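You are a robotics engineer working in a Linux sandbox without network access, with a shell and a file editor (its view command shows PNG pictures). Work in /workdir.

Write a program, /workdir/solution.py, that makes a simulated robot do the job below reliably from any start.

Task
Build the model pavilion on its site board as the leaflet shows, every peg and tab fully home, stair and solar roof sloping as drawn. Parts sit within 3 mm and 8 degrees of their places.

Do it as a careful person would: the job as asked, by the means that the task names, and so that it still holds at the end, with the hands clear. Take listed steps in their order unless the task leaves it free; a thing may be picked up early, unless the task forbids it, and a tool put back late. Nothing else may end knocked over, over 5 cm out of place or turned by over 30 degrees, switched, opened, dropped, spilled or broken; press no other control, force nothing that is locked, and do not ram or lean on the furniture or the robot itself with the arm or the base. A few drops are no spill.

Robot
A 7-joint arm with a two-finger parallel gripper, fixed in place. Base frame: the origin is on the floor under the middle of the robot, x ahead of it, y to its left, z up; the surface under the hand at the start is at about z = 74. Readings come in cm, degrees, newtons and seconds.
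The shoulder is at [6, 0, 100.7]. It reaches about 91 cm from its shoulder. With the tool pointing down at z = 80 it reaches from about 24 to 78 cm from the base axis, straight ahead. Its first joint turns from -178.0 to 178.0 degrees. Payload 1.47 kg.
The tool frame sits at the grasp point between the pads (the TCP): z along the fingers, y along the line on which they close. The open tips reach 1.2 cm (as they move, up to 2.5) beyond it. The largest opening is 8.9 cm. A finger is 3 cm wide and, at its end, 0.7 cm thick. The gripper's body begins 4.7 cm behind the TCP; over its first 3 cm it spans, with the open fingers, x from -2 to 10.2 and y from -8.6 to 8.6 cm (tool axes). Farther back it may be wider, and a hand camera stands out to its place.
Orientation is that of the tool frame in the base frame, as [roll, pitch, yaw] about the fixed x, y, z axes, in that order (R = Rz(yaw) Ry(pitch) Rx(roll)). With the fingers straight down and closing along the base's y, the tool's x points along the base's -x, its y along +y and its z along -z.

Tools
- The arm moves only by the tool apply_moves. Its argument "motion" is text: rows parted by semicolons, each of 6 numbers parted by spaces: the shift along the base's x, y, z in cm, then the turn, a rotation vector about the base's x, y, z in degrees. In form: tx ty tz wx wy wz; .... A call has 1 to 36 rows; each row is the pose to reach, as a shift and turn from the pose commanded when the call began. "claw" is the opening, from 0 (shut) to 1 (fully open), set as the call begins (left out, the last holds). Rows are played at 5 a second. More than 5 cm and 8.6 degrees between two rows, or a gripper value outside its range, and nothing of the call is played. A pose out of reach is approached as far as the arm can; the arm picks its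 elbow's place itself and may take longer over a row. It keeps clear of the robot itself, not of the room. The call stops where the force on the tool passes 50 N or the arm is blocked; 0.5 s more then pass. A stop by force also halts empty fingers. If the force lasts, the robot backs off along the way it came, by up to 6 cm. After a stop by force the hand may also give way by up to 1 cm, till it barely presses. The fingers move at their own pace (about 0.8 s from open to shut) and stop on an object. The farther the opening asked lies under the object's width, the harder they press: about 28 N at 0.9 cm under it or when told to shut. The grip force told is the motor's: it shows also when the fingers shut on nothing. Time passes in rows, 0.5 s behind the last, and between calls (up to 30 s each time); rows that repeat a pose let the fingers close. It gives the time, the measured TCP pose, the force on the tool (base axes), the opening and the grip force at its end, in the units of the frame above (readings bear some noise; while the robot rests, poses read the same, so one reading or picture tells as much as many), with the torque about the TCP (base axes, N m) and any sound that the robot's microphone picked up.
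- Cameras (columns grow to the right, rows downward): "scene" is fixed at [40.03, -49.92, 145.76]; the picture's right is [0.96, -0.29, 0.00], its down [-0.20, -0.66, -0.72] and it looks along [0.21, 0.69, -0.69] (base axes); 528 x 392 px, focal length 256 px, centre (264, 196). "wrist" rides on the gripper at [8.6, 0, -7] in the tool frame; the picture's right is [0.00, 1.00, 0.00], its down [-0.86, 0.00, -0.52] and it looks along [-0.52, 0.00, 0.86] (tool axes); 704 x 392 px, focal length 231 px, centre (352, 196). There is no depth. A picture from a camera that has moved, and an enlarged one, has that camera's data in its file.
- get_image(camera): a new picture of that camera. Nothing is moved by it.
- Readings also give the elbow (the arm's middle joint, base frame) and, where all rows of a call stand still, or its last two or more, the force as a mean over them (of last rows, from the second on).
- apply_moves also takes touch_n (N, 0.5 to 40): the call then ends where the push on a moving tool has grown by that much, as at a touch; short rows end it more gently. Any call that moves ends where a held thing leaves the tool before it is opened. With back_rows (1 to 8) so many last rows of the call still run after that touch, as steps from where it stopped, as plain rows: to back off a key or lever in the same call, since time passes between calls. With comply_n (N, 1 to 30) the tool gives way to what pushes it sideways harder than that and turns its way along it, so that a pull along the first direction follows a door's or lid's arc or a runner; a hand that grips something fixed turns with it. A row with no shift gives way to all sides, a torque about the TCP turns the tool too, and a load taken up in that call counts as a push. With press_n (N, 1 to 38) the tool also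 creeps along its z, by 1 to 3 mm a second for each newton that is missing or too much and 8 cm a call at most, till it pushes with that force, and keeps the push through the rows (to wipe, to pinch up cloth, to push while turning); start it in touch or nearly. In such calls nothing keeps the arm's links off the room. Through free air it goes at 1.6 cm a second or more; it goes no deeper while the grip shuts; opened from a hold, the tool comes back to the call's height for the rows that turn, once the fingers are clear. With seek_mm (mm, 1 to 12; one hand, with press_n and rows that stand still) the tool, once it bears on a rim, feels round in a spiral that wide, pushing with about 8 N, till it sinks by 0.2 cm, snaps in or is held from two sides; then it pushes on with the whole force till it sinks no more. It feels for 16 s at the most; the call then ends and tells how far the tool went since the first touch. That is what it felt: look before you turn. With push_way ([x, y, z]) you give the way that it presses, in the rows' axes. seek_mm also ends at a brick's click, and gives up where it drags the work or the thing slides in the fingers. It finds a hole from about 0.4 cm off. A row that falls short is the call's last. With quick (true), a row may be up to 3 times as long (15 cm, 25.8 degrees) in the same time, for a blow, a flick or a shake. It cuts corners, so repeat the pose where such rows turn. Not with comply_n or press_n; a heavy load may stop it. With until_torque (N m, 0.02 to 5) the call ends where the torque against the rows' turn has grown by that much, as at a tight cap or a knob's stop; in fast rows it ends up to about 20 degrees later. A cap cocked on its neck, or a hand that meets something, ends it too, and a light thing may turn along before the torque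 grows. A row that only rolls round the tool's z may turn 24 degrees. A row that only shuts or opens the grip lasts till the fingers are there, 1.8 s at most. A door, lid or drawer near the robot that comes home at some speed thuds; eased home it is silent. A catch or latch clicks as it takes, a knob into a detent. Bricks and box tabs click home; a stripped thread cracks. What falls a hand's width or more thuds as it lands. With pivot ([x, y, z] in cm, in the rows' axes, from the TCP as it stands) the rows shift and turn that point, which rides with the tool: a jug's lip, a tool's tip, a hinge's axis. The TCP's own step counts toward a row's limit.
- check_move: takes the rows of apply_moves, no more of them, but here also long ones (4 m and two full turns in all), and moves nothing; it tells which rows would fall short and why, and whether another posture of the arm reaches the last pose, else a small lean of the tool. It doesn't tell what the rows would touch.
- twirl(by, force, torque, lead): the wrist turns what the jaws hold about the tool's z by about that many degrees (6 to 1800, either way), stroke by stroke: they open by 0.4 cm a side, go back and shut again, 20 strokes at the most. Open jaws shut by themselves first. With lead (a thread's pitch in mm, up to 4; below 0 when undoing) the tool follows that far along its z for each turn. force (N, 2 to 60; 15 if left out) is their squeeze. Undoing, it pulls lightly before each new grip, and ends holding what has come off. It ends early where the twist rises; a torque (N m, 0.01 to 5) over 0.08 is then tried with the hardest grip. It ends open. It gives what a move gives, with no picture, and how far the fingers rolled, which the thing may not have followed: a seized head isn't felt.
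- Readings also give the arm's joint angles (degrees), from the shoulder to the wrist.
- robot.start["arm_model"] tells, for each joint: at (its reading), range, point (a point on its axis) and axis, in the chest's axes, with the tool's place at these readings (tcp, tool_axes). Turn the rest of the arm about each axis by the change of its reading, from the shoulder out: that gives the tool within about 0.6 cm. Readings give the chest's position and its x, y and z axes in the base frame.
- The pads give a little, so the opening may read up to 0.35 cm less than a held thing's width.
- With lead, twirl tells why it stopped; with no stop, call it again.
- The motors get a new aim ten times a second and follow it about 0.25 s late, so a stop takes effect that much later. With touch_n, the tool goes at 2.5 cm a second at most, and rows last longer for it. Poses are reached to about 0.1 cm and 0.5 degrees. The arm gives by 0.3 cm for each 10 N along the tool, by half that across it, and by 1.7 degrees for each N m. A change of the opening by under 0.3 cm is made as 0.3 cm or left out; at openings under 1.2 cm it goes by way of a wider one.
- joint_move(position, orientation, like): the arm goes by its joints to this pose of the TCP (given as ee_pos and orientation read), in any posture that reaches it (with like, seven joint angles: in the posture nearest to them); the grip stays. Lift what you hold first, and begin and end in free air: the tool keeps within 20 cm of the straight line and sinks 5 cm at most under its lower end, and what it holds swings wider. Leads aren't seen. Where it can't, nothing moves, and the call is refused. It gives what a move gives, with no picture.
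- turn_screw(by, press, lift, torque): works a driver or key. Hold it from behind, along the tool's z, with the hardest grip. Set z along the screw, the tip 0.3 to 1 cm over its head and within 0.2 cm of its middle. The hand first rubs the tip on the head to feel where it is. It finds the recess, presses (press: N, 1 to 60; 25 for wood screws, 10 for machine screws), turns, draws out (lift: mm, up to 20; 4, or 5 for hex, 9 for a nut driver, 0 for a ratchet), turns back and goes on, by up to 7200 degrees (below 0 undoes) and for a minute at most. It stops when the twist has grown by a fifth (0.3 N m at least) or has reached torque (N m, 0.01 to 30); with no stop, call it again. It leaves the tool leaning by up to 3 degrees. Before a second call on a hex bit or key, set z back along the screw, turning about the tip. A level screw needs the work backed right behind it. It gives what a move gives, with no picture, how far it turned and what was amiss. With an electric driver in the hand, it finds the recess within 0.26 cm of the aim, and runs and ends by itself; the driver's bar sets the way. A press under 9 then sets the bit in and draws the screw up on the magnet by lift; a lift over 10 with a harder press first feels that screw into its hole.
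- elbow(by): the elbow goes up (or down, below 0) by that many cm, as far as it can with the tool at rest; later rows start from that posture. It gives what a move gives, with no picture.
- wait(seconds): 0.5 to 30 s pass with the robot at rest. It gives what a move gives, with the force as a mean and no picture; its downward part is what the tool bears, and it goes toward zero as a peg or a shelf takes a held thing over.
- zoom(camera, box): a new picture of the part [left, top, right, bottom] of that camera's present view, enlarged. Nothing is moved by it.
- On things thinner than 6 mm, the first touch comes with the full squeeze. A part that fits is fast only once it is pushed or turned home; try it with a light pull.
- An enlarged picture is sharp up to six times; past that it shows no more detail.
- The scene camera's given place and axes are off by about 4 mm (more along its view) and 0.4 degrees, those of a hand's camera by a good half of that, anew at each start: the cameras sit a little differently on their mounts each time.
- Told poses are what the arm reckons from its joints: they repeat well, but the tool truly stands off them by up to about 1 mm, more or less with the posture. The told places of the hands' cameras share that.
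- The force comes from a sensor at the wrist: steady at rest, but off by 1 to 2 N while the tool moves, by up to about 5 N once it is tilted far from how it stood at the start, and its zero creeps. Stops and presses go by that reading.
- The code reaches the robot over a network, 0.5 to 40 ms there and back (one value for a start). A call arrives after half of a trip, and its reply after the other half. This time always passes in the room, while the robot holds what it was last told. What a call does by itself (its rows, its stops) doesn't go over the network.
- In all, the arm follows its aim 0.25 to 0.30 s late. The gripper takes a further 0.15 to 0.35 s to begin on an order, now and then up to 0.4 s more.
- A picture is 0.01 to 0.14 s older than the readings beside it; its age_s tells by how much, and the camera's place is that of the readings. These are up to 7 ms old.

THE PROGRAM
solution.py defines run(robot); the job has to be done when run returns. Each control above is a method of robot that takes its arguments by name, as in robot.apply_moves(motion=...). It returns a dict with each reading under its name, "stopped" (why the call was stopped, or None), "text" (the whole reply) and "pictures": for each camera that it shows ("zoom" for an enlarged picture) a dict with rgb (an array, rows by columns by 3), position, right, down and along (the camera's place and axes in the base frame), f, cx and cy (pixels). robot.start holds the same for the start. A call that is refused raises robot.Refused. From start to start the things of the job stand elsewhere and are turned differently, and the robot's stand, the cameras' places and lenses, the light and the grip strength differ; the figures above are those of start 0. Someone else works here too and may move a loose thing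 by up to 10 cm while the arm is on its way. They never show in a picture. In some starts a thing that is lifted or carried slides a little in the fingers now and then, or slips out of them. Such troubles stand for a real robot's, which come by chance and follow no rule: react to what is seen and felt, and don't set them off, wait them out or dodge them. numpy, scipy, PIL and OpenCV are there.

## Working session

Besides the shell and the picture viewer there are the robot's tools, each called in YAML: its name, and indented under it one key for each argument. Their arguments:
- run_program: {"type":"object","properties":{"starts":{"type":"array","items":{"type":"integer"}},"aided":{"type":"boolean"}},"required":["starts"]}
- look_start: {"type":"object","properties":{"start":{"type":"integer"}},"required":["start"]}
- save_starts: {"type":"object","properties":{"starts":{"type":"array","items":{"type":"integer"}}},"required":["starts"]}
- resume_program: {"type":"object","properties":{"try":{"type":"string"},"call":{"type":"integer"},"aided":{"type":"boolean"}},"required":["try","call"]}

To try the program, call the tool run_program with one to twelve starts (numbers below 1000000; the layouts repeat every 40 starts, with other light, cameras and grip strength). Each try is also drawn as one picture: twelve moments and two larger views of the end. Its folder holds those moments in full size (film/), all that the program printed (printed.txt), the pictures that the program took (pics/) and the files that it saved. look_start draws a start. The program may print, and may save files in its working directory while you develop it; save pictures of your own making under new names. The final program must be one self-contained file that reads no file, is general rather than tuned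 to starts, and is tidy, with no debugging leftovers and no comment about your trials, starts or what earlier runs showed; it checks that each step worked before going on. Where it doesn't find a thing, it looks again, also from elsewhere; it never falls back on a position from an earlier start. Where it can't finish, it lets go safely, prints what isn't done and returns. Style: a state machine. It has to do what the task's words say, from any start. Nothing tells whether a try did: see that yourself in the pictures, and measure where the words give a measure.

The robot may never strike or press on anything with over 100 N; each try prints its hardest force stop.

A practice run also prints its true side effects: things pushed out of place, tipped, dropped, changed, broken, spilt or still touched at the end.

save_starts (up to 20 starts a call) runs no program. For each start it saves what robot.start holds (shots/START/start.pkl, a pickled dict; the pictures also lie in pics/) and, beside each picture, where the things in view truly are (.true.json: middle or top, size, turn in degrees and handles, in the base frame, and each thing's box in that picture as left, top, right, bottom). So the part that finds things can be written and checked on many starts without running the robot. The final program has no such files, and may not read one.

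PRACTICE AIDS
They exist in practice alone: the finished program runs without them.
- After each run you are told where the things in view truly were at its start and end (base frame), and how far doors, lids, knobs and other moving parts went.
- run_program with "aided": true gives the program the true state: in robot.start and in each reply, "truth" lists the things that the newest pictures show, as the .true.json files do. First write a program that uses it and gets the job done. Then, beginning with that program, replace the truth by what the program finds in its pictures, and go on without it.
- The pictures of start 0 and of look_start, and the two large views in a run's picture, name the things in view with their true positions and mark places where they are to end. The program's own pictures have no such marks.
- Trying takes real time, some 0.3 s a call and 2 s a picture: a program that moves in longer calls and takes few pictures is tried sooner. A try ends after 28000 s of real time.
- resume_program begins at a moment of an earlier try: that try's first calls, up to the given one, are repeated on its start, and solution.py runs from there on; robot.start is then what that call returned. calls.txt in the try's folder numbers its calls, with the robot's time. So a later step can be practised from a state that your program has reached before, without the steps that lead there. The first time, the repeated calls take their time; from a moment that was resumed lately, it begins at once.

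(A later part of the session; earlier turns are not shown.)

```bash
cd /workdir && cat src/0_head.py src/a_geo.py src/b_kit.py
```

```text
"""Builds the model pavilion of the leaflet on its site board.

Every part is a solid model that is found by its colour and measured by fitting its edges in pictures
of the hand's camera. A state machine then takes the parts in the leaflet's order: look, plan a grasp
that also suits the seat, pick, measure the part in the fingers, measure the seat, insert by touch,
let go and check. Lengths are in cm, angles in degrees unless said otherwise.
"""
import copy
import itertools
from collections import Counter
from dataclasses import dataclass
from functools import cached_property, lru_cache

import cv2
import numpy as np
from scipy.ndimage import gaussian_filter1d, maximum_filter1d
from scipy.optimize import least_squares
from scipy.spatial import ConvexHull
from scipy.spatial.transform import Rotation

# ---------------------------------------------------------------- poses
X, Y, Z = np.eye(3)


def unit(v):
    return np.asarray(v, float) / max(np.linalg.norm(v), 1e-12)


def turn(axis, degrees):
    return Rotation.from_rotvec(unit(axis) * np.radians(degrees)).as_matrix()


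def pose(p=(0, 0, 0), R=None):
    T = np.eye(4)
    T[:3, 3] = p
    if R is not None:
        T[:3, :3] = R
    return T


def level(x, y, z, yaw=0.0):
    return pose((x, y, z), turn(Z, yaw))


def inv(T):
    return pose(-T[:3, :3].T @ T[:3, 3], T[:3, :3].T)


def apply(T, points):
    return np.asarray(points, float) @ T[:3, :3].T + T[:3, 3]


def shifted(T, by):
    return pose(T[:3, 3] + by, T[:3, :3])


def rotvec(R):
    return Rotation.from_matrix(R).as_rotvec()


def nudged(T, d):
    """T shifted by d[:3] and turned about its own origin by d[3:] (radians), in the outer axes."""
    return pose(T[:3, 3] + d[:3], Rotation.from_rotvec(d[3:]).as_matrix() @ T[:3, :3])


def offset(T, T0):
    """The nudge that takes T0 to T."""
    return np.r_[T[:3, 3] - T0[:3, 3], rotvec(T[:3, :3] @ T0[:3, :3].T)]


def swung(a, b):
    """The least turn that takes the direction a to b."""
    axis = np.cross(a, b)
    return turn(axis if np.linalg.norm(axis) > 1e-9 else X, angle_between(a, b))


def angle_between(a, b):
    return np.degrees(np.arctan2(np.linalg.norm(np.cross(a, b)), np.dot(a, b)))


def yaw_of(T):
    return np.degrees(np.arctan2(T[1, 0] - T[0, 1], T[0, 0] + T[1, 1]))


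def tilt_of(T):
    return np.degrees(np.arccos(np.clip(T[2, 2], -1, 1)))


def wrap(degrees, period=360.0):
    return (degrees + period / 2) % period - period / 2


# ---------------------------------------------------------------- shapes
def box(x, y, z):
    """Corners of a box; each argument is a width about zero or a (from, to) pair."""
    spans = [(-s / 2, s / 2) if np.isscalar(s) else s for s in (x, y, z)]
    return np.array(list(itertools.product(*spans)), float)


def bevelled(x, y, z, bevel):
    corners = box(x, y, z)
    inward = np.sign(corners.mean(0) - corners) * bevel
    return np.vstack([corners + inward * (1 - axis) for axis in np.eye(3)])


def circle(r, z, x=0.0, y=0.0, n=32):
    a = np.arange(n) * 2 * np.pi / n
    r = r * (1 + np.pi ** 2 / (3 * n * n))
    return np.c_[x + r * np.cos(a), y + r * np.sin(a), np.full(n, float(z))]


def lathe(profile, x=0.0, y=0.0):
    return np.vstack([circle(r, z, x, y) for r, z in profile])


def rectangle(w, h, z, x=0.0, y=0.0):
    return np.array([[-w, -h, 0], [w, -h, 0], [w, h, 0], [-w, h, 0]]) / 2 + [x, y, z]


def upright_patch(w, z0, z1, y):
    return np.array([[-w / 2, y, z0], [w / 2, y, z0], [w / 2, y, z1], [-w / 2, y, z1]])


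def along_edge(a, b, spacing):
    n = max(1, int(np.linalg.norm(b - a) / spacing))
    return a + np.outer((np.arange(n) + 0.5) / n, b - a)


class Solid:
    """A convex body of one colour."""

    def __init__(self, colour, points):
        self.hull = ConvexHull(points)
        self.colour = colour
        self.points = self.hull.points[self.hull.vertices]
        self.planes = np.unique(self.hull.equations.round(5), axis=0)

    def edges(self):
        """Both ends and both face normals of each edge."""
        normals = self.hull.equations[:, :3]
        for face, neighbours in enumerate(self.hull.neighbors):
            for corner, other in enumerate(neighbours):
                if other > face and normals[face] @ normals[other] < 0.99999:
                    a, b = self.hull.points[np.delete(self.hull.simplices[face], corner)]
                    yield a, b, normals[face], normals[other]

    def depth(self, points):
        return -(points @ self.planes[:, :3].T + self.planes[:, 3]).max(1)

    def hides(self, points, eye, grow):
        """Which of the points the body, grown by that much, hides from the eye."""
        start = points @ self.planes[:, :3].T + self.planes[:, 3] - grow
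        rate = (eye - points) @ self.planes[:, :3].T
        cross = -start / np.where(np.abs(rate) < 1e-9, 1e-9, rate)
        enter = np.where(rate <= -1e-9, cross, 0).max(1)
        leave = np.where(rate > -1e-9, cross, 1).min(1)
        return np.maximum(enter, 0) < np.minimum(leave, 1)


class Shape:
    """Convex solids with marks on them: (colour, outline, normal) of holes and painted patches."""

    def __init__(self, solids, marks=(), spacing=0.15):
        self.solids = [Solid(colour, points) for colour, points in solids]
        self.marks = list(marks)
        self.points = np.vstack([s.points for s in self.solids])
        self.middle = (self.points.min(0) + self.points.max(0)) / 2
        self.radius = np.linalg.norm(self.points - self.middle, axis=1).max()
        self.blocks = np.array([(s.points.min(0), s.points.max(0)) for s in self.solids])
        self.palette = list(dict.fromkeys([s.colour for s in self.solids] + [m[0] for m in self.marks]))
        self.marks_on = {s: [m for m in self.marks if s is max(self.solids, key=lambda o: o.depth(m[1]).mean())]
                         for s in self.solids}
        self.spacing = spacing

    @cached_property
    def samples(self):
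        """Points along all edges; the rows hold the point, its tangent and the two face normals."""
        rows = []
        for solid in self.solids:
            own = np.array([(p, unit(b - a), n1, n2) for a, b, n1, n2 in solid.edges()
                            for p in along_edge(a, b, self.spacing)])
            for other in self.solids:
                if other is not solid:
                    own = own[other.depth(own[:, 0]) < -0.005]
            rows += list(own)
        for _, outline, normal in self.marks:
            for a, b in zip(outline, np.roll(outline, -1, 0)):
                rows += [(p, unit(b - a), normal, normal) for p in along_edge(a, b, min(self.spacing, 0.2))]
        return np.array(rows)

    @cached_property
    def cloud(self):
        """The corners and a thinned set of points along the edges."""
        points = np.vstack([self.points, self.samples[:, 0]])
        return points[np.unique((points / 0.3).round(), axis=0, return_index=True)[1]]

    def hides(self, points, eye, grow):
        rays = (points - eye) / np.linalg.norm(points - eye, axis=1)[:, None]
        near = np.linalg.norm(np.cross(rays, self.middle - eye), axis=1) < self.radius + 0.1
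        hidden = np.zeros(len(points), bool)
        for solid in self.solids if near.any() else ():
            hidden[near] |= solid.hides(points[near], eye, grow)
        return hidden

    def outline(self, eye):
        """The samples that show as edges from the eye: silhouettes, sharp creases and marks."""
        s = self.samples
        view = eye - s[:, 0]
        view /= np.linalg.norm(view, axis=1)[:, None]
        facing = np.einsum('ni,nki->nk', view, s[:, 2:])
        bend = (s[:, 2] * s[:, 3]).sum(1)
        sharp = (bend < 0.5) | (bend > 0.999999)
        s = s[(facing[:, 0] * facing[:, 1] < 0) | (sharp & (facing.min(1) > 0.12))]
        s = s[~self.hides(s[:, 0], eye, -0.01)]
        return s[:, 0], s[:, 1]

    def footings(self):
        """For each face of the hull: the way that points down when the shape lies on it, and its tipping angle."""
        volumes = [s.hull.volume for s in self.solids]
        centre = np.average([s.points.mean(0) for s in self.solids], 0, volumes)
        for plane in np.unique(ConvexHull(self.points).equations.round(4), axis=0):
            face = self.points[np.abs(self.points @ plane[:3] + plane[3]) < 0.004]
            across = np.linalg.svd(plane[None, :3])[2][1:]
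            flat = cv2.convexHull(((face - centre) @ across.T).astype(np.float32))
            margin = cv2.pointPolygonTest(flat, (0.0, 0.0), True)
            yield unit(plane[:3]), np.degrees(np.arctan2(margin, -(centre @ plane[:3] + plane[3])))

# ---------------------------------------------------------------- the kit
PEG = 0.55      # length of pegs and tabs
LEAD = 0.12     # their chamfer
STOREY = 4.4
SLAB = 0.6
RACK_TOP = 1.0
BOARD_TOP = 1.8
COLUMNS = [(x, y) for y in (4.0, -4.0) for x in (-6.4, 6.4)]
WALLS = [(1.8, 4.0), (-1.8, -4.0)]
TREES = [(13.5, -7.0), (-6.0, -8.5), (5.0, -8.5)]
STAIR = (8.95, 1.2)
DOME_X, SOLAR_X, RING_TOP, DOME_TOP = -2.0, 3.5, 1.8, 2.45


def peg(r=0.35, z=0.0, way=-1, length=PEG):
    return lathe([(r, z), (r, z + way * (length - LEAD)), (r - LEAD, z + way * length)])


def tab(w, h, z=0.0, way=-1):
    return np.vstack([rectangle(w, h, z), rectangle(w, h, z + way * (PEG - LEAD)),
                      rectangle(w - 2 * LEAD, h - 2 * LEAD, z + way * PEG)])


def hole(x, y, z=0.0):
    return 'hole', circle(0.39, z, x, y, 14), Z


def slot(w, h, x, y, z=0.0):
    return 'hole', rectangle(w + 0.09, h + 0.09, z, x, y), Z


def doors(z):
    return [('dark', upright_patch(1.24, z + 0.1, z + 2.86, side * 1.32), side * Y) for side in (1, -1)]


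def solar_shape():
    slope = 0.8 / 3.6
    wedge = box(2.4, 3.6, (0, 1))
    wedge[:, 2] *= 1.3 + slope * wedge[:, 1]
    cells = [rectangle(2.12, 0.98, 1.335, 0, y) for y in (-1.09, 0, 1.09)]
    marks = [('blue', cell + np.outer(slope * cell[:, 1], Z), unit([0, -slope, 1])) for cell in cells]
    return Shape([('white', wedge), ('white', tab(1.0, 2.0))], marks, 0.1)


def end_wall_shape():
    window = circle(1.1, 0, n=24)[:, [2, 0, 1]] + [0, 0, STOREY / 2]
    solids = [box(0.6, 5.6, (0, STOREY)), tab(0.6, 2.8), tab(0.6, 2.8, STOREY, 1)]
    return Shape([('yellow', s) for s in solids], [('hole', window + side * 0.3 * X, side * X) for side in (1, -1)], 0.1)


def board_shape():
    paving = [(-10.19, -6.19), (0.3, -6.19), (0.3, -10.69), (2.7, -10.69), (2.7, -6.19), (10.19, -6.19),
              (10.19, 6.19), (-10.19, 6.19)]
    marks = [('cream', np.c_[paving, np.zeros(8)], Z), slot(1.6, 1.6, 0, 0), slot(1.0, 2.8, *STAIR)]
    marks += [hole(*p) for p in COLUMNS + TREES] + [slot(2.8, 0.6, *p) for p in WALLS]
    return Shape([('green', box((-10.49, 15.49), (-10.69, 7.69), (-0.6, 0))),
                  ('brown', box((-10.9, 15.9), (-11.1, 8.1), (-BOARD_TOP, -0.6)))], marks, 0.4)


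def floor_shape():
    marks = [hole(*p, SLAB) for p in COLUMNS] + doors(SLAB)
    marks += [slot(0.6, 2.8, x, 0, SLAB) for x in (6.4, -6.4)] + [slot(4.0, 0.6, 0, y, SLAB) for y in (4, -4)]
    return Shape([('white', box(15.6, 10.4, (0, SLAB))), ('grey', bevelled(2.6, 2.6, (0.5, 4.98), 0.08))], marks, 0.25)


def roof_shape():
    ring = lathe([(2.3, SLAB), (2.3, RING_TOP - 0.06), (2.24, RING_TOP)], DOME_X)
    marks = [('grey', circle(1.74, RING_TOP, DOME_X), Z), slot(1.0, 2.0, SOLAR_X, 0, SLAB)]
    marks += [slot(0.6, 2.8, x, 0, SLAB) for x in (6.4, -6.4)]
    return Shape([('grey', box(15.6, 10.4, (0, SLAB))), ('white', ring)], marks, 0.25)


def rack_shape(marks):
    return Shape([('dark', box(21, 16, (-RACK_TOP, 0)))], marks, 0.4)


def tree_shape(crown):
    return Shape([('green', lathe(crown)), ('brown', lathe([(0.6, 0), (0.6, crown[0][1])])), ('brown', peg())],
                 spacing=0.1)


@dataclass(eq=False)
class Kind:
    """A kind of thing. Its frame is that of the finished model, at the face that it sits on.

    turns: how many turns about z leave it the same (0: round); flips: whether it is the same upside down.
    grips: an axis, a box whose two faces across that axis suit the pads, and how much less that grip is liked.
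    """
    name: str
    shape: Shape
    colour: str
    turns: int = 1
    grips: tuple = ()
    flips: bool = False

    @cached_property
    def symmetries(self):
        """The poses in its own frame that leave it the same; for a round thing, one in every 15 degrees."""
        n = self.turns or 24
        turns = [level(0, 0, 0, 360 * i / n) for i in range(n)]
        return turns + [T @ pose((0, 0, STOREY), turn(X, 180)) for T in turns if self.flips]

    @cached_property
    def rests(self):
        """The unlike ways in which it can lie on a flat top, upright first: the rotation and the tipping angle."""
        found = []
        for down, tipping in sorted(self.shape.footings(), key=lambda f: (f[0][2] > -0.999, -f[1])):
            if not self.turns:
                down = np.array([np.hypot(*down[:2]), 0, down[2]])
            alike = [S[:3, :3] @ down for S in self.symmetries]
            if tipping > 3 and all(angle_between(a, known) > 12 for a in alike for known, _ in found):
                found.append((down, tipping))
        return [(swung(down, -Z), tipping) for down, tipping in found]

    def resting(self, R, x, y, ground):
        """Its pose when it rests on the ground with that rotation and its middle over x, y."""
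        middle = R @ self.shape.middle
        return pose((x - middle[0], y - middle[1], ground - (self.shape.points @ R[2]).min()), R)


def aligned(kind, T, to):
    """Of the poses that are the same as T for this kind, the one nearest to the other pose."""
    T = max((T @ S for S in kind.symmetries), key=lambda P: np.trace(P[:3, :3].T @ to[:3, :3]))
    return T if kind.turns else pose(T[:3, 3], swung(to[:3, 2], T[:3, 2]) @ to[:3, :3])


def apart(kind, T, other):
    """How far two poses of a kind differ: its middle in cm and its turn in degrees."""
    T = aligned(kind, T, other)
    return (np.linalg.norm(apply(T, kind.shape.middle) - apply(other, kind.shape.middle)),
            np.degrees(np.linalg.norm(offset(T, other)[3:])))


CORE = Kind('lift core', Shape([('grey', bevelled(2.6, 2.6, (0, 4.38), 0.08)), ('grey', tab(1.6, 1.6))], doors(0), 0.1),
            'grey', 2, [(0, box(2.6, 2.4, (0.2, 4.3)), 0), (1, box(2.4, 2.6, (0.2, 4.3)), 0)])
WALL = Kind('orange wall', Shape([('orange', bevelled(4.81, 0.6, (0, 4.37), 0.05)), ('orange', tab(2.8, 0.6))], (), 0.1),
            'orange', 2, [(1, box(4.6, 0.6, (0.1, 4.3)), 0), (0, box(4.8, 0.5, (0.1, 4.3)), 0.4)])
COLUMN = Kind('column', Shape([('white', lathe([(0.6, 0), (0.6, STOREY)])), ('white', peg()),
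                               ('white', peg(z=STOREY, way=1))], spacing=0.1),
              'white', 0, [(1, box(0, 1.2, (0, STOREY)), 0)], True)
FLOOR = Kind('upper floor', floor_shape(), 'white', 2, [(0, box(2.6, 2.4, (1, 4.9)), 0), (1, box(2.4, 2.6, (1, 4.9)), 0)])
END_WALL = Kind('yellow end wall', end_wall_shape(), 'yellow', 2,
                [(0, box(0.6, 5.4, (0, STOREY)), 0), (1, box(0.6, 5.6, (0, STOREY)), 0.4)], True)
SCREEN = Kind('window screen', Shape([('teal', box(9.0, 0.6, (0, 4.32))), ('teal', tab(4.0, 0.6))], (), 0.12), 'teal', 2,
              [(1, box(8.8, 0.6, (0.2, 4.3)), 0), (2, box(3.7, 0.6, (-PEG, 4.32)), 0.4)]
              + [(2, box(end, 0.6, (0, 4.32)), 0.4) for end in ((3.6, 4.5), (-4.5, -3.6))])
ROOF = Kind('roof', roof_shape(), 'grey', 1, [(0, box(4.6, 0, (SLAB, RING_TOP)) + DOME_X * X, 0),
                                              (1, box(0, 4.6, (SLAB, RING_TOP)) + DOME_X * X, 0.4)])
SOLAR = Kind('solar roof', solar_shape(), 'blue', 1, [(0, box(2.4, 3.4, (0, 1.2)), 0), (1, box(2.2, 3.6, (0, 0.9)), 0.2)])
DOME = Kind('dome', Shape([('blue', lathe([(2.3, 0), (2.3, 0.85), (2.06, 1.43), (1.48, 2.12), (0.39, DOME_TOP)])),
                           ('blue', peg(1.7, length=0.64))], [hole(0, 0, DOME_TOP + 0.01)]),
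            'blue', 0, [(1, box(0, 4.6, (0, 0.85)), 0)])
LANTERN = Kind('lantern', Shape([('gold', lathe([(0.65, 0), (0.65, 1.2)])), ('gold', lathe([(0.75, 1.2), (0.1, 1.9)])),
                                 ('gold', peg())], spacing=0.06), 'gold', 0, [(1, box(0, 1.5, (0.3, 1.3)), 0)])
TREADS = [box(1.78, (-2.8 + 0.7 * i, 2.8), (0.624 * i, 0.624 * (i + 1))) for i in range(8)]
STAIRS = Kind('stair', Shape([('red', s) for s in TREADS + [tab(1.0, 2.8)]], spacing=0.1), 'red', 1,
              [(1, TREADS[i], 0.15 * abs(i - 5)) for i in (4, 5, 6, 7)] + [(0, box(1.78, (0.7, 2.7), (0.2, 3.7)), 0.2)])
ROUND_TREE = Kind('round tree', tree_shape([(1.18, 2.0), (1.48, 2.75), (1.5, 3.68), (1.1, 4.62), (0.05, 5.0)]),
                  'green', 0, [(1, box(0, 3.0, (2.6, 3.7)), 0)])
POINTED_TREE = Kind('pointed tree', tree_shape([(1.2, 1.58), (1.2, 2.52), (0.82, 4.09), (0.1, 6.4)]),
                    'green', 0, [(1, box(0, 2.4, (1.5, 2.6)), 0)])
BOARD = Kind('site board', board_shape(), 'green')
LEAFLET = Kind('leaflet', Shape([('paper', np.vstack([box(42, (0, 18), (0, 0.05)), box(42, (11.8, 11.9), (27.1, 27.2))]))],
                                spacing=1.0), 'paper')
RACK_A = Kind('rack of walls and columns',
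              rack_shape([hole(x, 5.2) for x in (-7.6, -2.75, 2.15)] + [slot(1.6, 1.6, 7.0, 5.1)]), 'dark')
RACK_B = Kind('rack of screens and end walls',
              rack_shape([slot(1.0, 2.8, 1.5, 3.5), slot(1.0, 2.0, 7.0, 3.5), hole(6.0, -4.5)]), 'dark')
RACKED = {RACK_A: [(WALL, -6.5, 0.0), (WALL, 0.7, 0.0)] + [(COLUMN, x, -5.5) for x in (-7.5, -2.5, 2.5, 7.5)],
          RACK_B: [(END_WALL, -7.9, 3.5), (END_WALL, -3.4, 3.5), (SCREEN, -4.5, -2.2), (SCREEN, -4.5, -6.2)]}
FLOOR_Z, ROOF_Z = STOREY, 2 * STOREY + SLAB
LEAFLET_STEPS = (       # each part, what it sits on, and its place in the board's frame
    [(CORE, BOARD, level(0, 0, 0))]
    + [(WALL, BOARD, level(x, y, 0)) for x, y in WALLS]
    + [(COLUMN, BOARD, level(x, y, 0)) for x, y in COLUMNS]
    + [(FLOOR, BOARD, level(0, 0, FLOOR_Z))]
    + [(END_WALL, FLOOR, level(x, 0, FLOOR_Z + SLAB)) for x in (-6.4, 6.4)]
    + [(SCREEN, FLOOR, level(0, y, FLOOR_Z + SLAB)) for y in (4, -4)]
    + [(ROOF, FLOOR, level(0, 0, ROOF_Z)),
       (DOME, ROOF, level(DOME_X, 0, ROOF_Z + RING_TOP)),
       (SOLAR, ROOF, level(SOLAR_X, 0, ROOF_Z + SLAB)),
       (LANTERN, DOME, level(DOME_X, 0, ROOF_Z + RING_TOP + DOME_TOP)),
       (STAIRS, BOARD, level(*STAIR, 0))]
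    + [(kind, BOARD, level(x, y, 0)) for kind, (x, y) in zip((POINTED_TREE, ROUND_TREE, ROUND_TREE), TREES)])
```

```bash
cd /workdir && cat src/c_arm.py src/d_see.py
```

```text
# ---------------------------------------------------------------- the arm
WIDEST = 8.88
ROW_SHIFT, ROW_TURN, ROWS = 4.0, 7.5, 36
DOWN = np.diag([-1.0, 1.0, -1.0])
CAMERA = pose((8.6, 0, -7), np.array([[0, 1, 0], [-0.856, 0, -0.517], [-0.517, 0, 0.856]]).T)


def tip_of(opening):
    """How far the finger tips stand beyond the grasp point."""
    return float(np.interp(opening, (0, 1.28, 2.68, 4.4, 6.68, 8.88), (2.45, 2.53, 2.5, 2.4, 1.95, 1.2)))


@lru_cache(4096)
def hand_blocks(narrow, wide=None):
    """Boxes in the tool's frame that hold the hand at all openings between the two; the pads come first."""
    wide = narrow if wide is None else wide
    inner, outer, far, near = narrow / 2, wide / 2, tip_of(narrow), tip_of(wide)
    finger = [(1.55, inner, outer + 0.7, near - 4, far), (0.9, inner + 0.7, outer + 1.35, near - 4, far - 0.8),
              (1.5, inner + 0.3, outer + 1.9, near - 5.8, far - 3.9),
              (0.7, inner + 1.5, max(outer + 4.3, 5.1), near - 9, far - 5)]
    blocks = [((-x, min(side * y0, side * y1), z0), (x, max(side * y0, side * y1), z1))
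              for x, y0, y1, z0, z1 in finger for side in (1, -1)]
    blocks += [((-2.7, -5.2, -9), (2.7, 5.2, -4.6)), ((-3.9, -5.3, -19), (3.9, 5.3, -9)),
               ((7.3, -1.4, -9.8), (10.8, 1.4, -6.3)), ((3.5, -0.6, -12.5), (7.5, 0.6, -8.5)),
               ((-5.7, -2.5, -11.9), (-3, 2.5, -7.7))]
    return np.array(blocks, float)


def between(T0, T1, shift=ROW_SHIFT, degrees=ROW_TURN):
    """Poses on the straight way from T0 to T1 in steps no longer than these."""
    d = offset(T1, T0)
    n = int(np.ceil(max(np.linalg.norm(d[:3]) / shift, np.degrees(np.linalg.norm(d[3:])) / degrees, 1e-6)))
    return [nudged(T0, d * (i + 1) / n) for i in range(n)]


class Chain:
    """The arm's joints. Postures are solved with the elbow up."""

    def __init__(self, start):
        model, chest = start['arm_model'], np.array(start['chest position'])
        self.zero = np.array(model['at'])
        self.limits = np.array(model['range']) + [3, -3]
        self.points = np.array(model['point']) + chest
        self.axes = np.array([unit(a) for a in model['axis']])
        self.tool = pose(model['tcp'] + chest, np.array(model['tool_axes']).T)
        self.shoulder = self.points[0]

    def forward(self, q):
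        """The tool's pose, and a point and the direction of each joint's axis."""
        R, t, points, axes = np.eye(3), np.zeros(3), [], []
        for point, axis, angle in zip(self.points, self.axes, np.radians(q - self.zero)):
            points.append(R @ point + t)
            axes.append(R @ axis)
            R = R @ cv2.Rodrigues(axis * angle)[0]
            t = points[-1] - R @ point
        return pose(t, R) @ self.tool, np.array(points), np.array(axes)

    def bearing(self, p):
        return np.degrees(np.arctan2(p[1] - self.shoulder[1], p[0] - self.shoulder[0]))

    def solve(self, T, near=None, limited=True):
        """Joint angles that reach T, or None. limited: whether the last joint has to keep off its ends."""
        if near is None:
            bearing = self.bearing(apply(T, (0, 0, -15)))
            near = np.array([bearing, 10, 0, 110, 0, 70, 0.0])
            relative = self.forward(near)[0][:3, :3].T @ T[:3, :3]
            near[6] = yaw_of(relative)
        q = np.array(near, float)
        q[2] = 0
        for _ in range(40):
            now, points, axes = self.forward(q)
            error = offset(T, now) * [1, 1, 1, 20, 20, 20]
            if np.linalg.norm(error) < 0.03:
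                q[6] = wrap(q[6])
                return None if limited and abs(q[6]) > self.limits[6, 1] - 4 else q
            J = np.vstack([np.cross(axes, now[:3, 3] - points).T, 20 * axes.T]) * [1, 1, 0, 1, 1, 1, 1]
            step = np.degrees(J.T @ np.linalg.solve(J @ J.T + 0.5 * np.eye(6), error))
            q += step * min(1, 20 / np.abs(step).max())
            q[:6] = np.clip(q[:6], self.limits[:6, 0], self.limits[:6, 1])
        return None


class Arm:
    """The robot's controls, with poses as matrices."""

    def __init__(self, robot):
        self.robot = robot
        self.chain = Chain(robot.start)
        self.reading = robot.start

    @property
    def T(self):
        R = Rotation.from_euler('xyz', self.reading['orientation'], degrees=True).as_matrix()
        return pose(self.reading['ee_pos'], R)

    @property
    def q(self):
        return np.array(self.reading['joint angles'], float)

    @property
    def opening(self):
        return float(self.reading['width'])

    @property
    def force(self):
        return np.array(self.reading['contact_force'], float)

    def rows(self, poses):
        shifts = [offset(T, self.T) for T in poses]
        return '; '.join(' '.join(f'{v:.4f}' for v in np.r_[d[:3], np.degrees(d[3:])]) for d in shifts)

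    def follow(self, poses, opening=None, **options):
        """Plays the poses as rows and returns why the arm stopped early, or None."""
        if opening is not None:
            options['claw'] = float(np.clip(opening / WIDEST, 0, 1))
        while poses:
            turned = np.cumsum([np.linalg.norm(offset(b, a)[3:]) for a, b in zip([self.T] + poses, poses)])
            n = min(ROWS, int((turned < 2.9).sum()))
            self.reading = self.robot.apply_moves(motion=self.rows(poses[:n]), **options)
            if self.reading['stopped']:
                return self.reading['stopped']
            poses = poses[n:]
        return None

    def line(self, T, step=ROW_SHIFT, rest=0, **options):
        return self.follow(between(self.T, T, step) + [T] * rest, **options)

    def grip(self, opening, rows=1):
        return self.follow([self.T] * rows, opening)

    def swing(self, T, q):
        """Goes by the joints to T in the posture q; False if the robot refuses."""
        angles = Rotation.from_matrix(T[:3, :3]).as_euler('xyz', degrees=True)
        try:
            self.reading = self.robot.joint_move(position=T[:3, 3].tolist(), orientation=angles.tolist(), like=q.tolist())
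        except self.robot.Refused:
            return False
        return True

# ---------------------------------------------------------------- pictures
TABLE_RGB = np.array([180.0, 160.0, 125.0])
WARM = (-70, 150)
COLOURS = {     # ranges of hue, saturation and value, once the picture is balanced on the table
    'table': [((26, 52), (0.22, 0.48), (0.35, 2))],
    'cream': [((25, 70), (0.11, 0.27), (0.58, 2))],
    'white': [(WARM, (-1, 0.21), (0.55, 2))],
    'paper': [(WARM, (-1, 0.19), (0.5, 2))],
    'grey': [(WARM, (-1, 0.17), (0.3, 0.68)), (WARM, (-1, 0.3), (0.12, 0.5))],
    'dark': [(WARM, (-1, 0.22), (0.1, 0.5))],
    'red': [((-20, 9), (0.5, 2), (0.15, 2))],
    'orange': [((9, 27), (0.6, 2), (0.2, 2))],
    'brown': [((15, 42), (0.4, 0.8), (0.1, 0.52))],
    'gold': [((29, 52), (0.52, 2), (0.25, 2))],
    'yellow': [((30, 55), (0.56, 2), (0.25, 2))],
    'green': [((65, 150), (0.28, 2), (0.1, 2))],
    'teal': [((150, 200), (0.2, 2), (0.12, 2))],
    'blue': [((200, 275), (0.09, 2), (0.12, 2))],
}
SOFTNESS = (5.0, 0.06, 0.08)


@dataclass(eq=False)
class Thing:
    """A thing at a pose. edges: how many points of its edges the last fit looked for; support: the share it found."""
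    kind: Kind
    T: np.ndarray
    support: float = 0.0
    edges: float = 0.0

    @property
    def middle(self):
        return apply(self.T, self.kind.shape.middle)


def hsv_of(rgb):
    hsv = cv2.cvtColor(rgb.astype(np.float32) / 255, cv2.COLOR_RGB2HSV)
    hsv[..., 0] = np.where(hsv[..., 1] < 0.09, 40, wrap(hsv[..., 0] - 120) + 120)
    return hsv


def likeness(hsv, colour):
    """From 0 to 1: how well each pixel suits the colour."""
    inside = [np.minimum.reduce([np.minimum(hsv[..., i] - low, high - hsv[..., i]) / SOFTNESS[i]
                                 for i, (low, high) in enumerate(ranges)]) for ranges in COLOURS[colour]]
    return np.clip(np.maximum.reduce(inside) + 0.5, 0, 1).astype(np.float32)


def faces_of(thing, eye):
    """The thing's coloured patches in the order of painting: the colour and points that span each."""
    shape, local = thing.kind.shape, apply(inv(thing.T), eye)
    solids = sorted(shape.solids, key=lambda s: -np.linalg.norm(np.clip(local, s.points.min(0), s.points.max(0)) - local))
    patches = []
    for solid in solids:
        patches.append((solid.colour, solid.points, True))
        patches += [(colour, outline, False) for colour, outline, normal in shape.marks_on[solid]
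                    if normal @ (local - outline[0]) > 0]
    return [(colour, apply(thing.T, points), convex) for colour, points, convex in patches]


def paint(thing, eye, project, size):
    """A picture of the thing in which each pixel holds its colour's number in the thing's palette, from 1."""
    canvas = np.zeros(size[::-1], np.uint8)
    for colour, points, convex in faces_of(thing, eye):
        corners = np.clip((project(points) - 0.5) * 8, -1e6, 1e6).astype(np.int32)
        cv2.fillPoly(canvas, [cv2.convexHull(corners) if convex else corners], thing.kind.shape.palette.index(colour) + 1, shift=3)
    return canvas


def grown(mask, by):
    return cv2.dilate(mask.astype(np.uint8), cv2.getStructuringElement(cv2.MORPH_ELLIPSE, (2 * by + 1,) * 2)) > 0


def camera_of(raw):
    return pose(raw['position'], Rotation.from_matrix(np.c_[raw['right'], raw['down'], raw['along']]).as_matrix())


class Picture:
    """A picture of the hand's camera. mount: the camera's true pose in the frame that the robot tells for it."""

    def __init__(self, raw, tool, opening, mount):
        self.told = camera_of(raw)
        self.T = self.told @ mount
        self.f, self.centre = raw['f'], np.array([raw['cx'], raw['cy']])
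        self.rgb = np.asarray(raw['rgb'], np.float32)
        self.size = self.rgb.shape[1::-1]
        self.tool, self.opening = tool, opening
        self.maps = {}

    def remounted(self, mount):
        other = copy.copy(self)
        other.T = self.told @ mount
        other.maps = {colour: m for colour, m in self.maps.items() if colour in COLOURS}
        return other

    @property
    def eye(self):
        return self.T[:3, 3]

    def project(self, points, camera=None):
        local = apply(inv(self.T if camera is None else camera), points)
        return self.f * local[..., :2] / np.maximum(local[..., 2:], 0.3) + self.centre

    def shows(self, points, border=0):
        uv = self.project(points)
        return ((uv > border) & (uv < np.array(self.size) - border)).all(-1)

    def scale(self, point):
        """Pixels to a cm at that point."""
        return self.f / max((point - self.eye) @ self.T[:3, 2], 1.0)

    def cast(self, uv, z):
        """Where the pixel's ray meets that height."""
        ray = self.T[:3, :3] @ np.r_[(np.asarray(uv) - self.centre) / self.f, 1]
        return self.eye + ray * (z - self.eye[2]) / min(ray[2], -0.05)

    def flatten(self, image, corner, cell, size):
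        """The image as it falls on a level grid with that first corner, cell and size."""
        grid = corner + np.insert(np.dstack(np.meshgrid(*map(np.arange, size))) + 0.5, 2, 0, axis=2) * cell
        uv = (self.project(grid) - 0.5).astype(np.float32)
        return cv2.remap(image, uv[..., 0], uv[..., 1], cv2.INTER_LINEAR)

    @cached_property
    def fingers(self):
        return [Solid('black', apply(self.tool, box(*block.T))) for block in hand_blocks(self.opening)[:9]]

    @cached_property
    def unhidden(self):
        """The pixels that the hand leaves free."""
        canvas = np.zeros(self.size[::-1], np.uint8)
        for solid in self.fingers:
            cv2.fillConvexPoly(canvas, cv2.convexHull(self.project(solid.points).astype(np.int32)), 1)
        return ~grown(canvas, int(self.f / 50))

    @cached_property
    def hsv(self):
        rgb = cv2.GaussianBlur(self.rgb, (0, 0), 0.8)
        sample = rgb[::4, ::4]
        wood = sample[likeness(hsv_of(sample), 'table') > 0.6]
        if len(wood) > sample[..., 0].size / 25:
            rgb = rgb * TABLE_RGB / np.median(wood, 0)
        return hsv_of(rgb)

    def map(self, colour):
        if colour not in self.maps:
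            self.maps[colour] = likeness(self.hsv, colour) if colour in COLOURS else np.zeros(self.size[::-1], np.float32)
        return self.maps[colour]

    @cached_property
    def tones(self):
        """The picture on a scale that shows dark edges as well as bright ones."""
        return np.sqrt(self.rgb + 10) * 16

    def explained(self, thing):
        """The pixels that the thing accounts for."""
        key = (thing.kind, thing.T.tobytes())
        if key not in self.maps:
            taken = np.zeros(self.size[::-1], bool)
            if self.shows(apply(thing.T, thing.kind.shape.cloud)).any():
                canvas = paint(thing, self.eye, self.project, self.size)
                slack = int(np.clip(0.3 * self.scale(thing.middle), 2, 8))
                for number, colour in enumerate(thing.kind.shape.palette, 1):
                    area = grown(canvas == number, slack)
                    taken |= area if colour in ('paper', 'hole') else area & grown(self.map(colour) > 0.3, 1)
            self.maps[key] = np.packbits(taken)
        return np.unpackbits(self.maps[key], count=self.rgb[..., 0].size).reshape(self.size[::-1]) > 0


def mosaic(whole, quarters):
    """One picture of twice the size from enlarged quarters, each brought to the whole picture's exposure."""
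    h, w = whole['rgb'].shape[:2]
    parts = [whole['rgb'][y:y + h // 2, x:x + w // 2] for y in (0, h // 2) for x in (0, w // 2)]
    tiles = [cv2.resize(q['rgb'], (w, h)) * (part.mean((0, 1)) / q['rgb'].mean((0, 1))) for q, part in zip(quarters, parts)]
    rgb = np.vstack([np.hstack(tiles[:2]), np.hstack(tiles[2:])])
    return dict(whole, rgb=rgb, f=2 * whole['f'], cx=2 * whole['cx'], cy=2 * whole['cy'])


# ---------------------------------------------------------------- fitting edges
class Trace:
    """The edges that a thing should show in a picture, and the picture's contrast across each of them."""

    def __init__(self, thing, picture, others, reach):
        points, tangents = thing.kind.shape.outline(apply(inv(thing.T), picture.eye))
        points, tangents = apply(thing.T, points), tangents @ thing.T[:3, :3].T
        keep = picture.shows(points, 6)
        for solid in picture.fingers:
            keep &= ~solid.hides(points, picture.eye, 0.06)
        for other in others:
            keep[keep] = ~other.kind.shape.hides(apply(inv(other.T), points[keep]), apply(inv(other.T), picture.eye), -0.08)
        self.picture, self.points = picture, points[keep]
        self.scale = picture.scale(thing.middle)
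        self.uv = picture.project(self.points)
        along = picture.project(self.points + 0.01 * tangents[keep]) - self.uv
        length = np.linalg.norm(along, axis=1) + 1e-9
        along /= length[:, None]
        self.weight = np.minimum(length / (0.01 * self.scale), 1)
        self.across = along[:, ::-1] * [-1, 1]
        self.step = max(0.5, self.scale / 80)
        n = int(np.clip(reach * self.scale / self.step, 6, 120)) + 4
        self.shifts = np.arange(-n, n + 1) * self.step
        self.contrast = np.zeros((len(self.points), len(self.shifts)))
        if len(self.points):
            line = self.uv[:, None] + self.across[:, None] * self.shifts[:, None] - 0.5
            strips = [(line + along[:, None] * self.step * k).astype(np.float32) for k in (-3, 0, 3)]
            tones = sum(cv2.remap(picture.tones, s[..., 0], s[..., 1], cv2.INTER_LINEAR, None, cv2.BORDER_REPLICATE)
                        for s in strips) / 3
            self.contrast = 2 * np.linalg.norm(gaussian_filter1d(tones, 1.8, axis=1, order=1), axis=2)

    def slopes(self, frame):
        """Pixels by which each edge moves for small shifts and turns of the thing in that frame."""
        arms = self.points - frame[:3, 3]
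        moves = [np.broadcast_to(a, arms.shape) for a in frame[:3, :3].T] + [np.cross(a, arms) for a in frame[:3, :3].T]
        return np.stack([((self.picture.project(self.points + 1e-3 * m) - self.uv) * self.across).sum(1) / 1e-3
                         for m in moves], 1)

    def peaks(self):
        """Where the contrast peaks, how clearly: from 0 to 1."""
        c = self.contrast
        return np.where((c >= np.roll(c, 1, 1)) & (c > np.roll(c, -1, 1)), np.clip((c - 1.2) / (c + 3), 0, 1), 0)

    def nearest(self, width):
        """For each edge: the shift in pixels to the clearest peak within about that many cm, and its clearness."""
        peaks = self.peaks()
        near = np.exp(-0.5 * (self.shifts / max(width * self.scale, 1.2)) ** 2)
        rows = np.arange(len(peaks))
        k = np.clip((peaks * near).argmax(1), 1, len(self.shifts) - 2)
        before, top, after = (self.contrast[rows, k + i] for i in (-1, 0, 1))
        fine = np.clip(0.5 * (before - after) / np.minimum(before - 2 * top + after, -1e-9), -1, 1)
        return self.shifts[k] + fine * self.step, peaks[rows, k]

    @property
    def tolerance(self):
        return max(0.7, 0.025 * self.scale)


def moved(T, frame, d):
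    return frame @ nudged(np.eye(4), d) @ inv(frame) @ T


def hunt(traces, frame, spread, centre):
    """The small move that lays most edges on peaks, by a random search that narrows down."""
    rng = np.random.default_rng(0)
    slopes = [t.slopes(frame) / t.step for t in traces]
    peaks = [t.peaks() * t.weight[:, None] for t in traces]
    mean, cover = np.zeros(6), np.diag(spread ** 2)
    for round_ in range(7):
        tries = np.vstack([mean, rng.multivariate_normal(mean, cover, 400)])
        score = np.zeros(len(tries))
        for trace, J, peak in zip(traces, slopes, peaks):
            scatter = np.sqrt(np.mean(np.einsum('ni,ij,nj->n', J, cover, J)))
            blur = max(0.3 * scatter, trace.tolerance / trace.step)
            ridge = gaussian_filter1d(maximum_filter1d(peak, int(1.5 * blur) * 2 + 1, axis=1), 0.6 * blur, axis=1)
            index = np.clip(np.rint(J @ tries.T).astype(int) + peak.shape[1] // 2, 0, peak.shape[1] - 1)
            score += np.take_along_axis(ridge, index, 1).sum(0)
        score = score / sum(t.weight.sum() for t in traces) - 0.004 * (((tries - centre) / spread) ** 2).sum(1)
        best = tries[np.argsort(-score)[:24]]
        mean, cover = best[:8].mean(0), 1.2 * np.cov(best.T) + np.diag(spread ** 2) * 0.05 / 2 ** round_
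    return mean


def fit(thing, pictures, others, spread, frame=None):
    """A copy of the thing with its pose fitted to the edges in the pictures.

    spread: how far off the pose may be, in cm along and degrees about the axes of the frame.
    """
    frame = pose(thing.middle) if frame is None else frame
    spread = np.r_[spread[:3], np.radians(spread[3:])]
    reach = 2.5 * max(spread[:3].max(), spread[3:].max() * thing.kind.shape.radius)
    others = [o for o in others if o is not thing]
    d = np.zeros(6)
    for width in (None, None, 0.08, 0.05, 0.04):
        now = Thing(thing.kind, moved(thing.T, frame, d))
        here = shifted(frame, frame[:3, :3] @ d[:3])
        traces = [Trace(now, p, others, 3 * width if width else reach) for p in pictures]
        traces = [t for t in traces if len(t.points) > 8]
        if not traces:
            return Thing(thing.kind, thing.T)
        if width is None:
            d += hunt(traces, here, spread, -d)
            continue
        J = np.vstack([t.slopes(here) / t.tolerance for t in traces])
        found = [t.nearest(width) for t in traces]
        error = np.concatenate([shift / t.tolerance for t, (shift, _) in zip(traces, found)])
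        weight = np.concatenate([t.weight for t in traces])
        clear = np.concatenate([np.minimum(2 * clearness, 1) for _, clearness in found])
        step = np.zeros(6)
        for _ in range(8):
            w = 0.3 * weight * clear / (1 + (error - J @ step) ** 2 / 2) ** 2
            step = np.linalg.solve(J.T @ (J * w[:, None]) + np.diag(spread ** -2), J.T @ (w * error) - d / spread ** 2)
        d += step
    support = np.average(clear * (np.abs(error - J @ step) < 1.5), weights=weight)
    return Thing(thing.kind, moved(thing.T, frame, d), float(support), float(weight.sum()))
```

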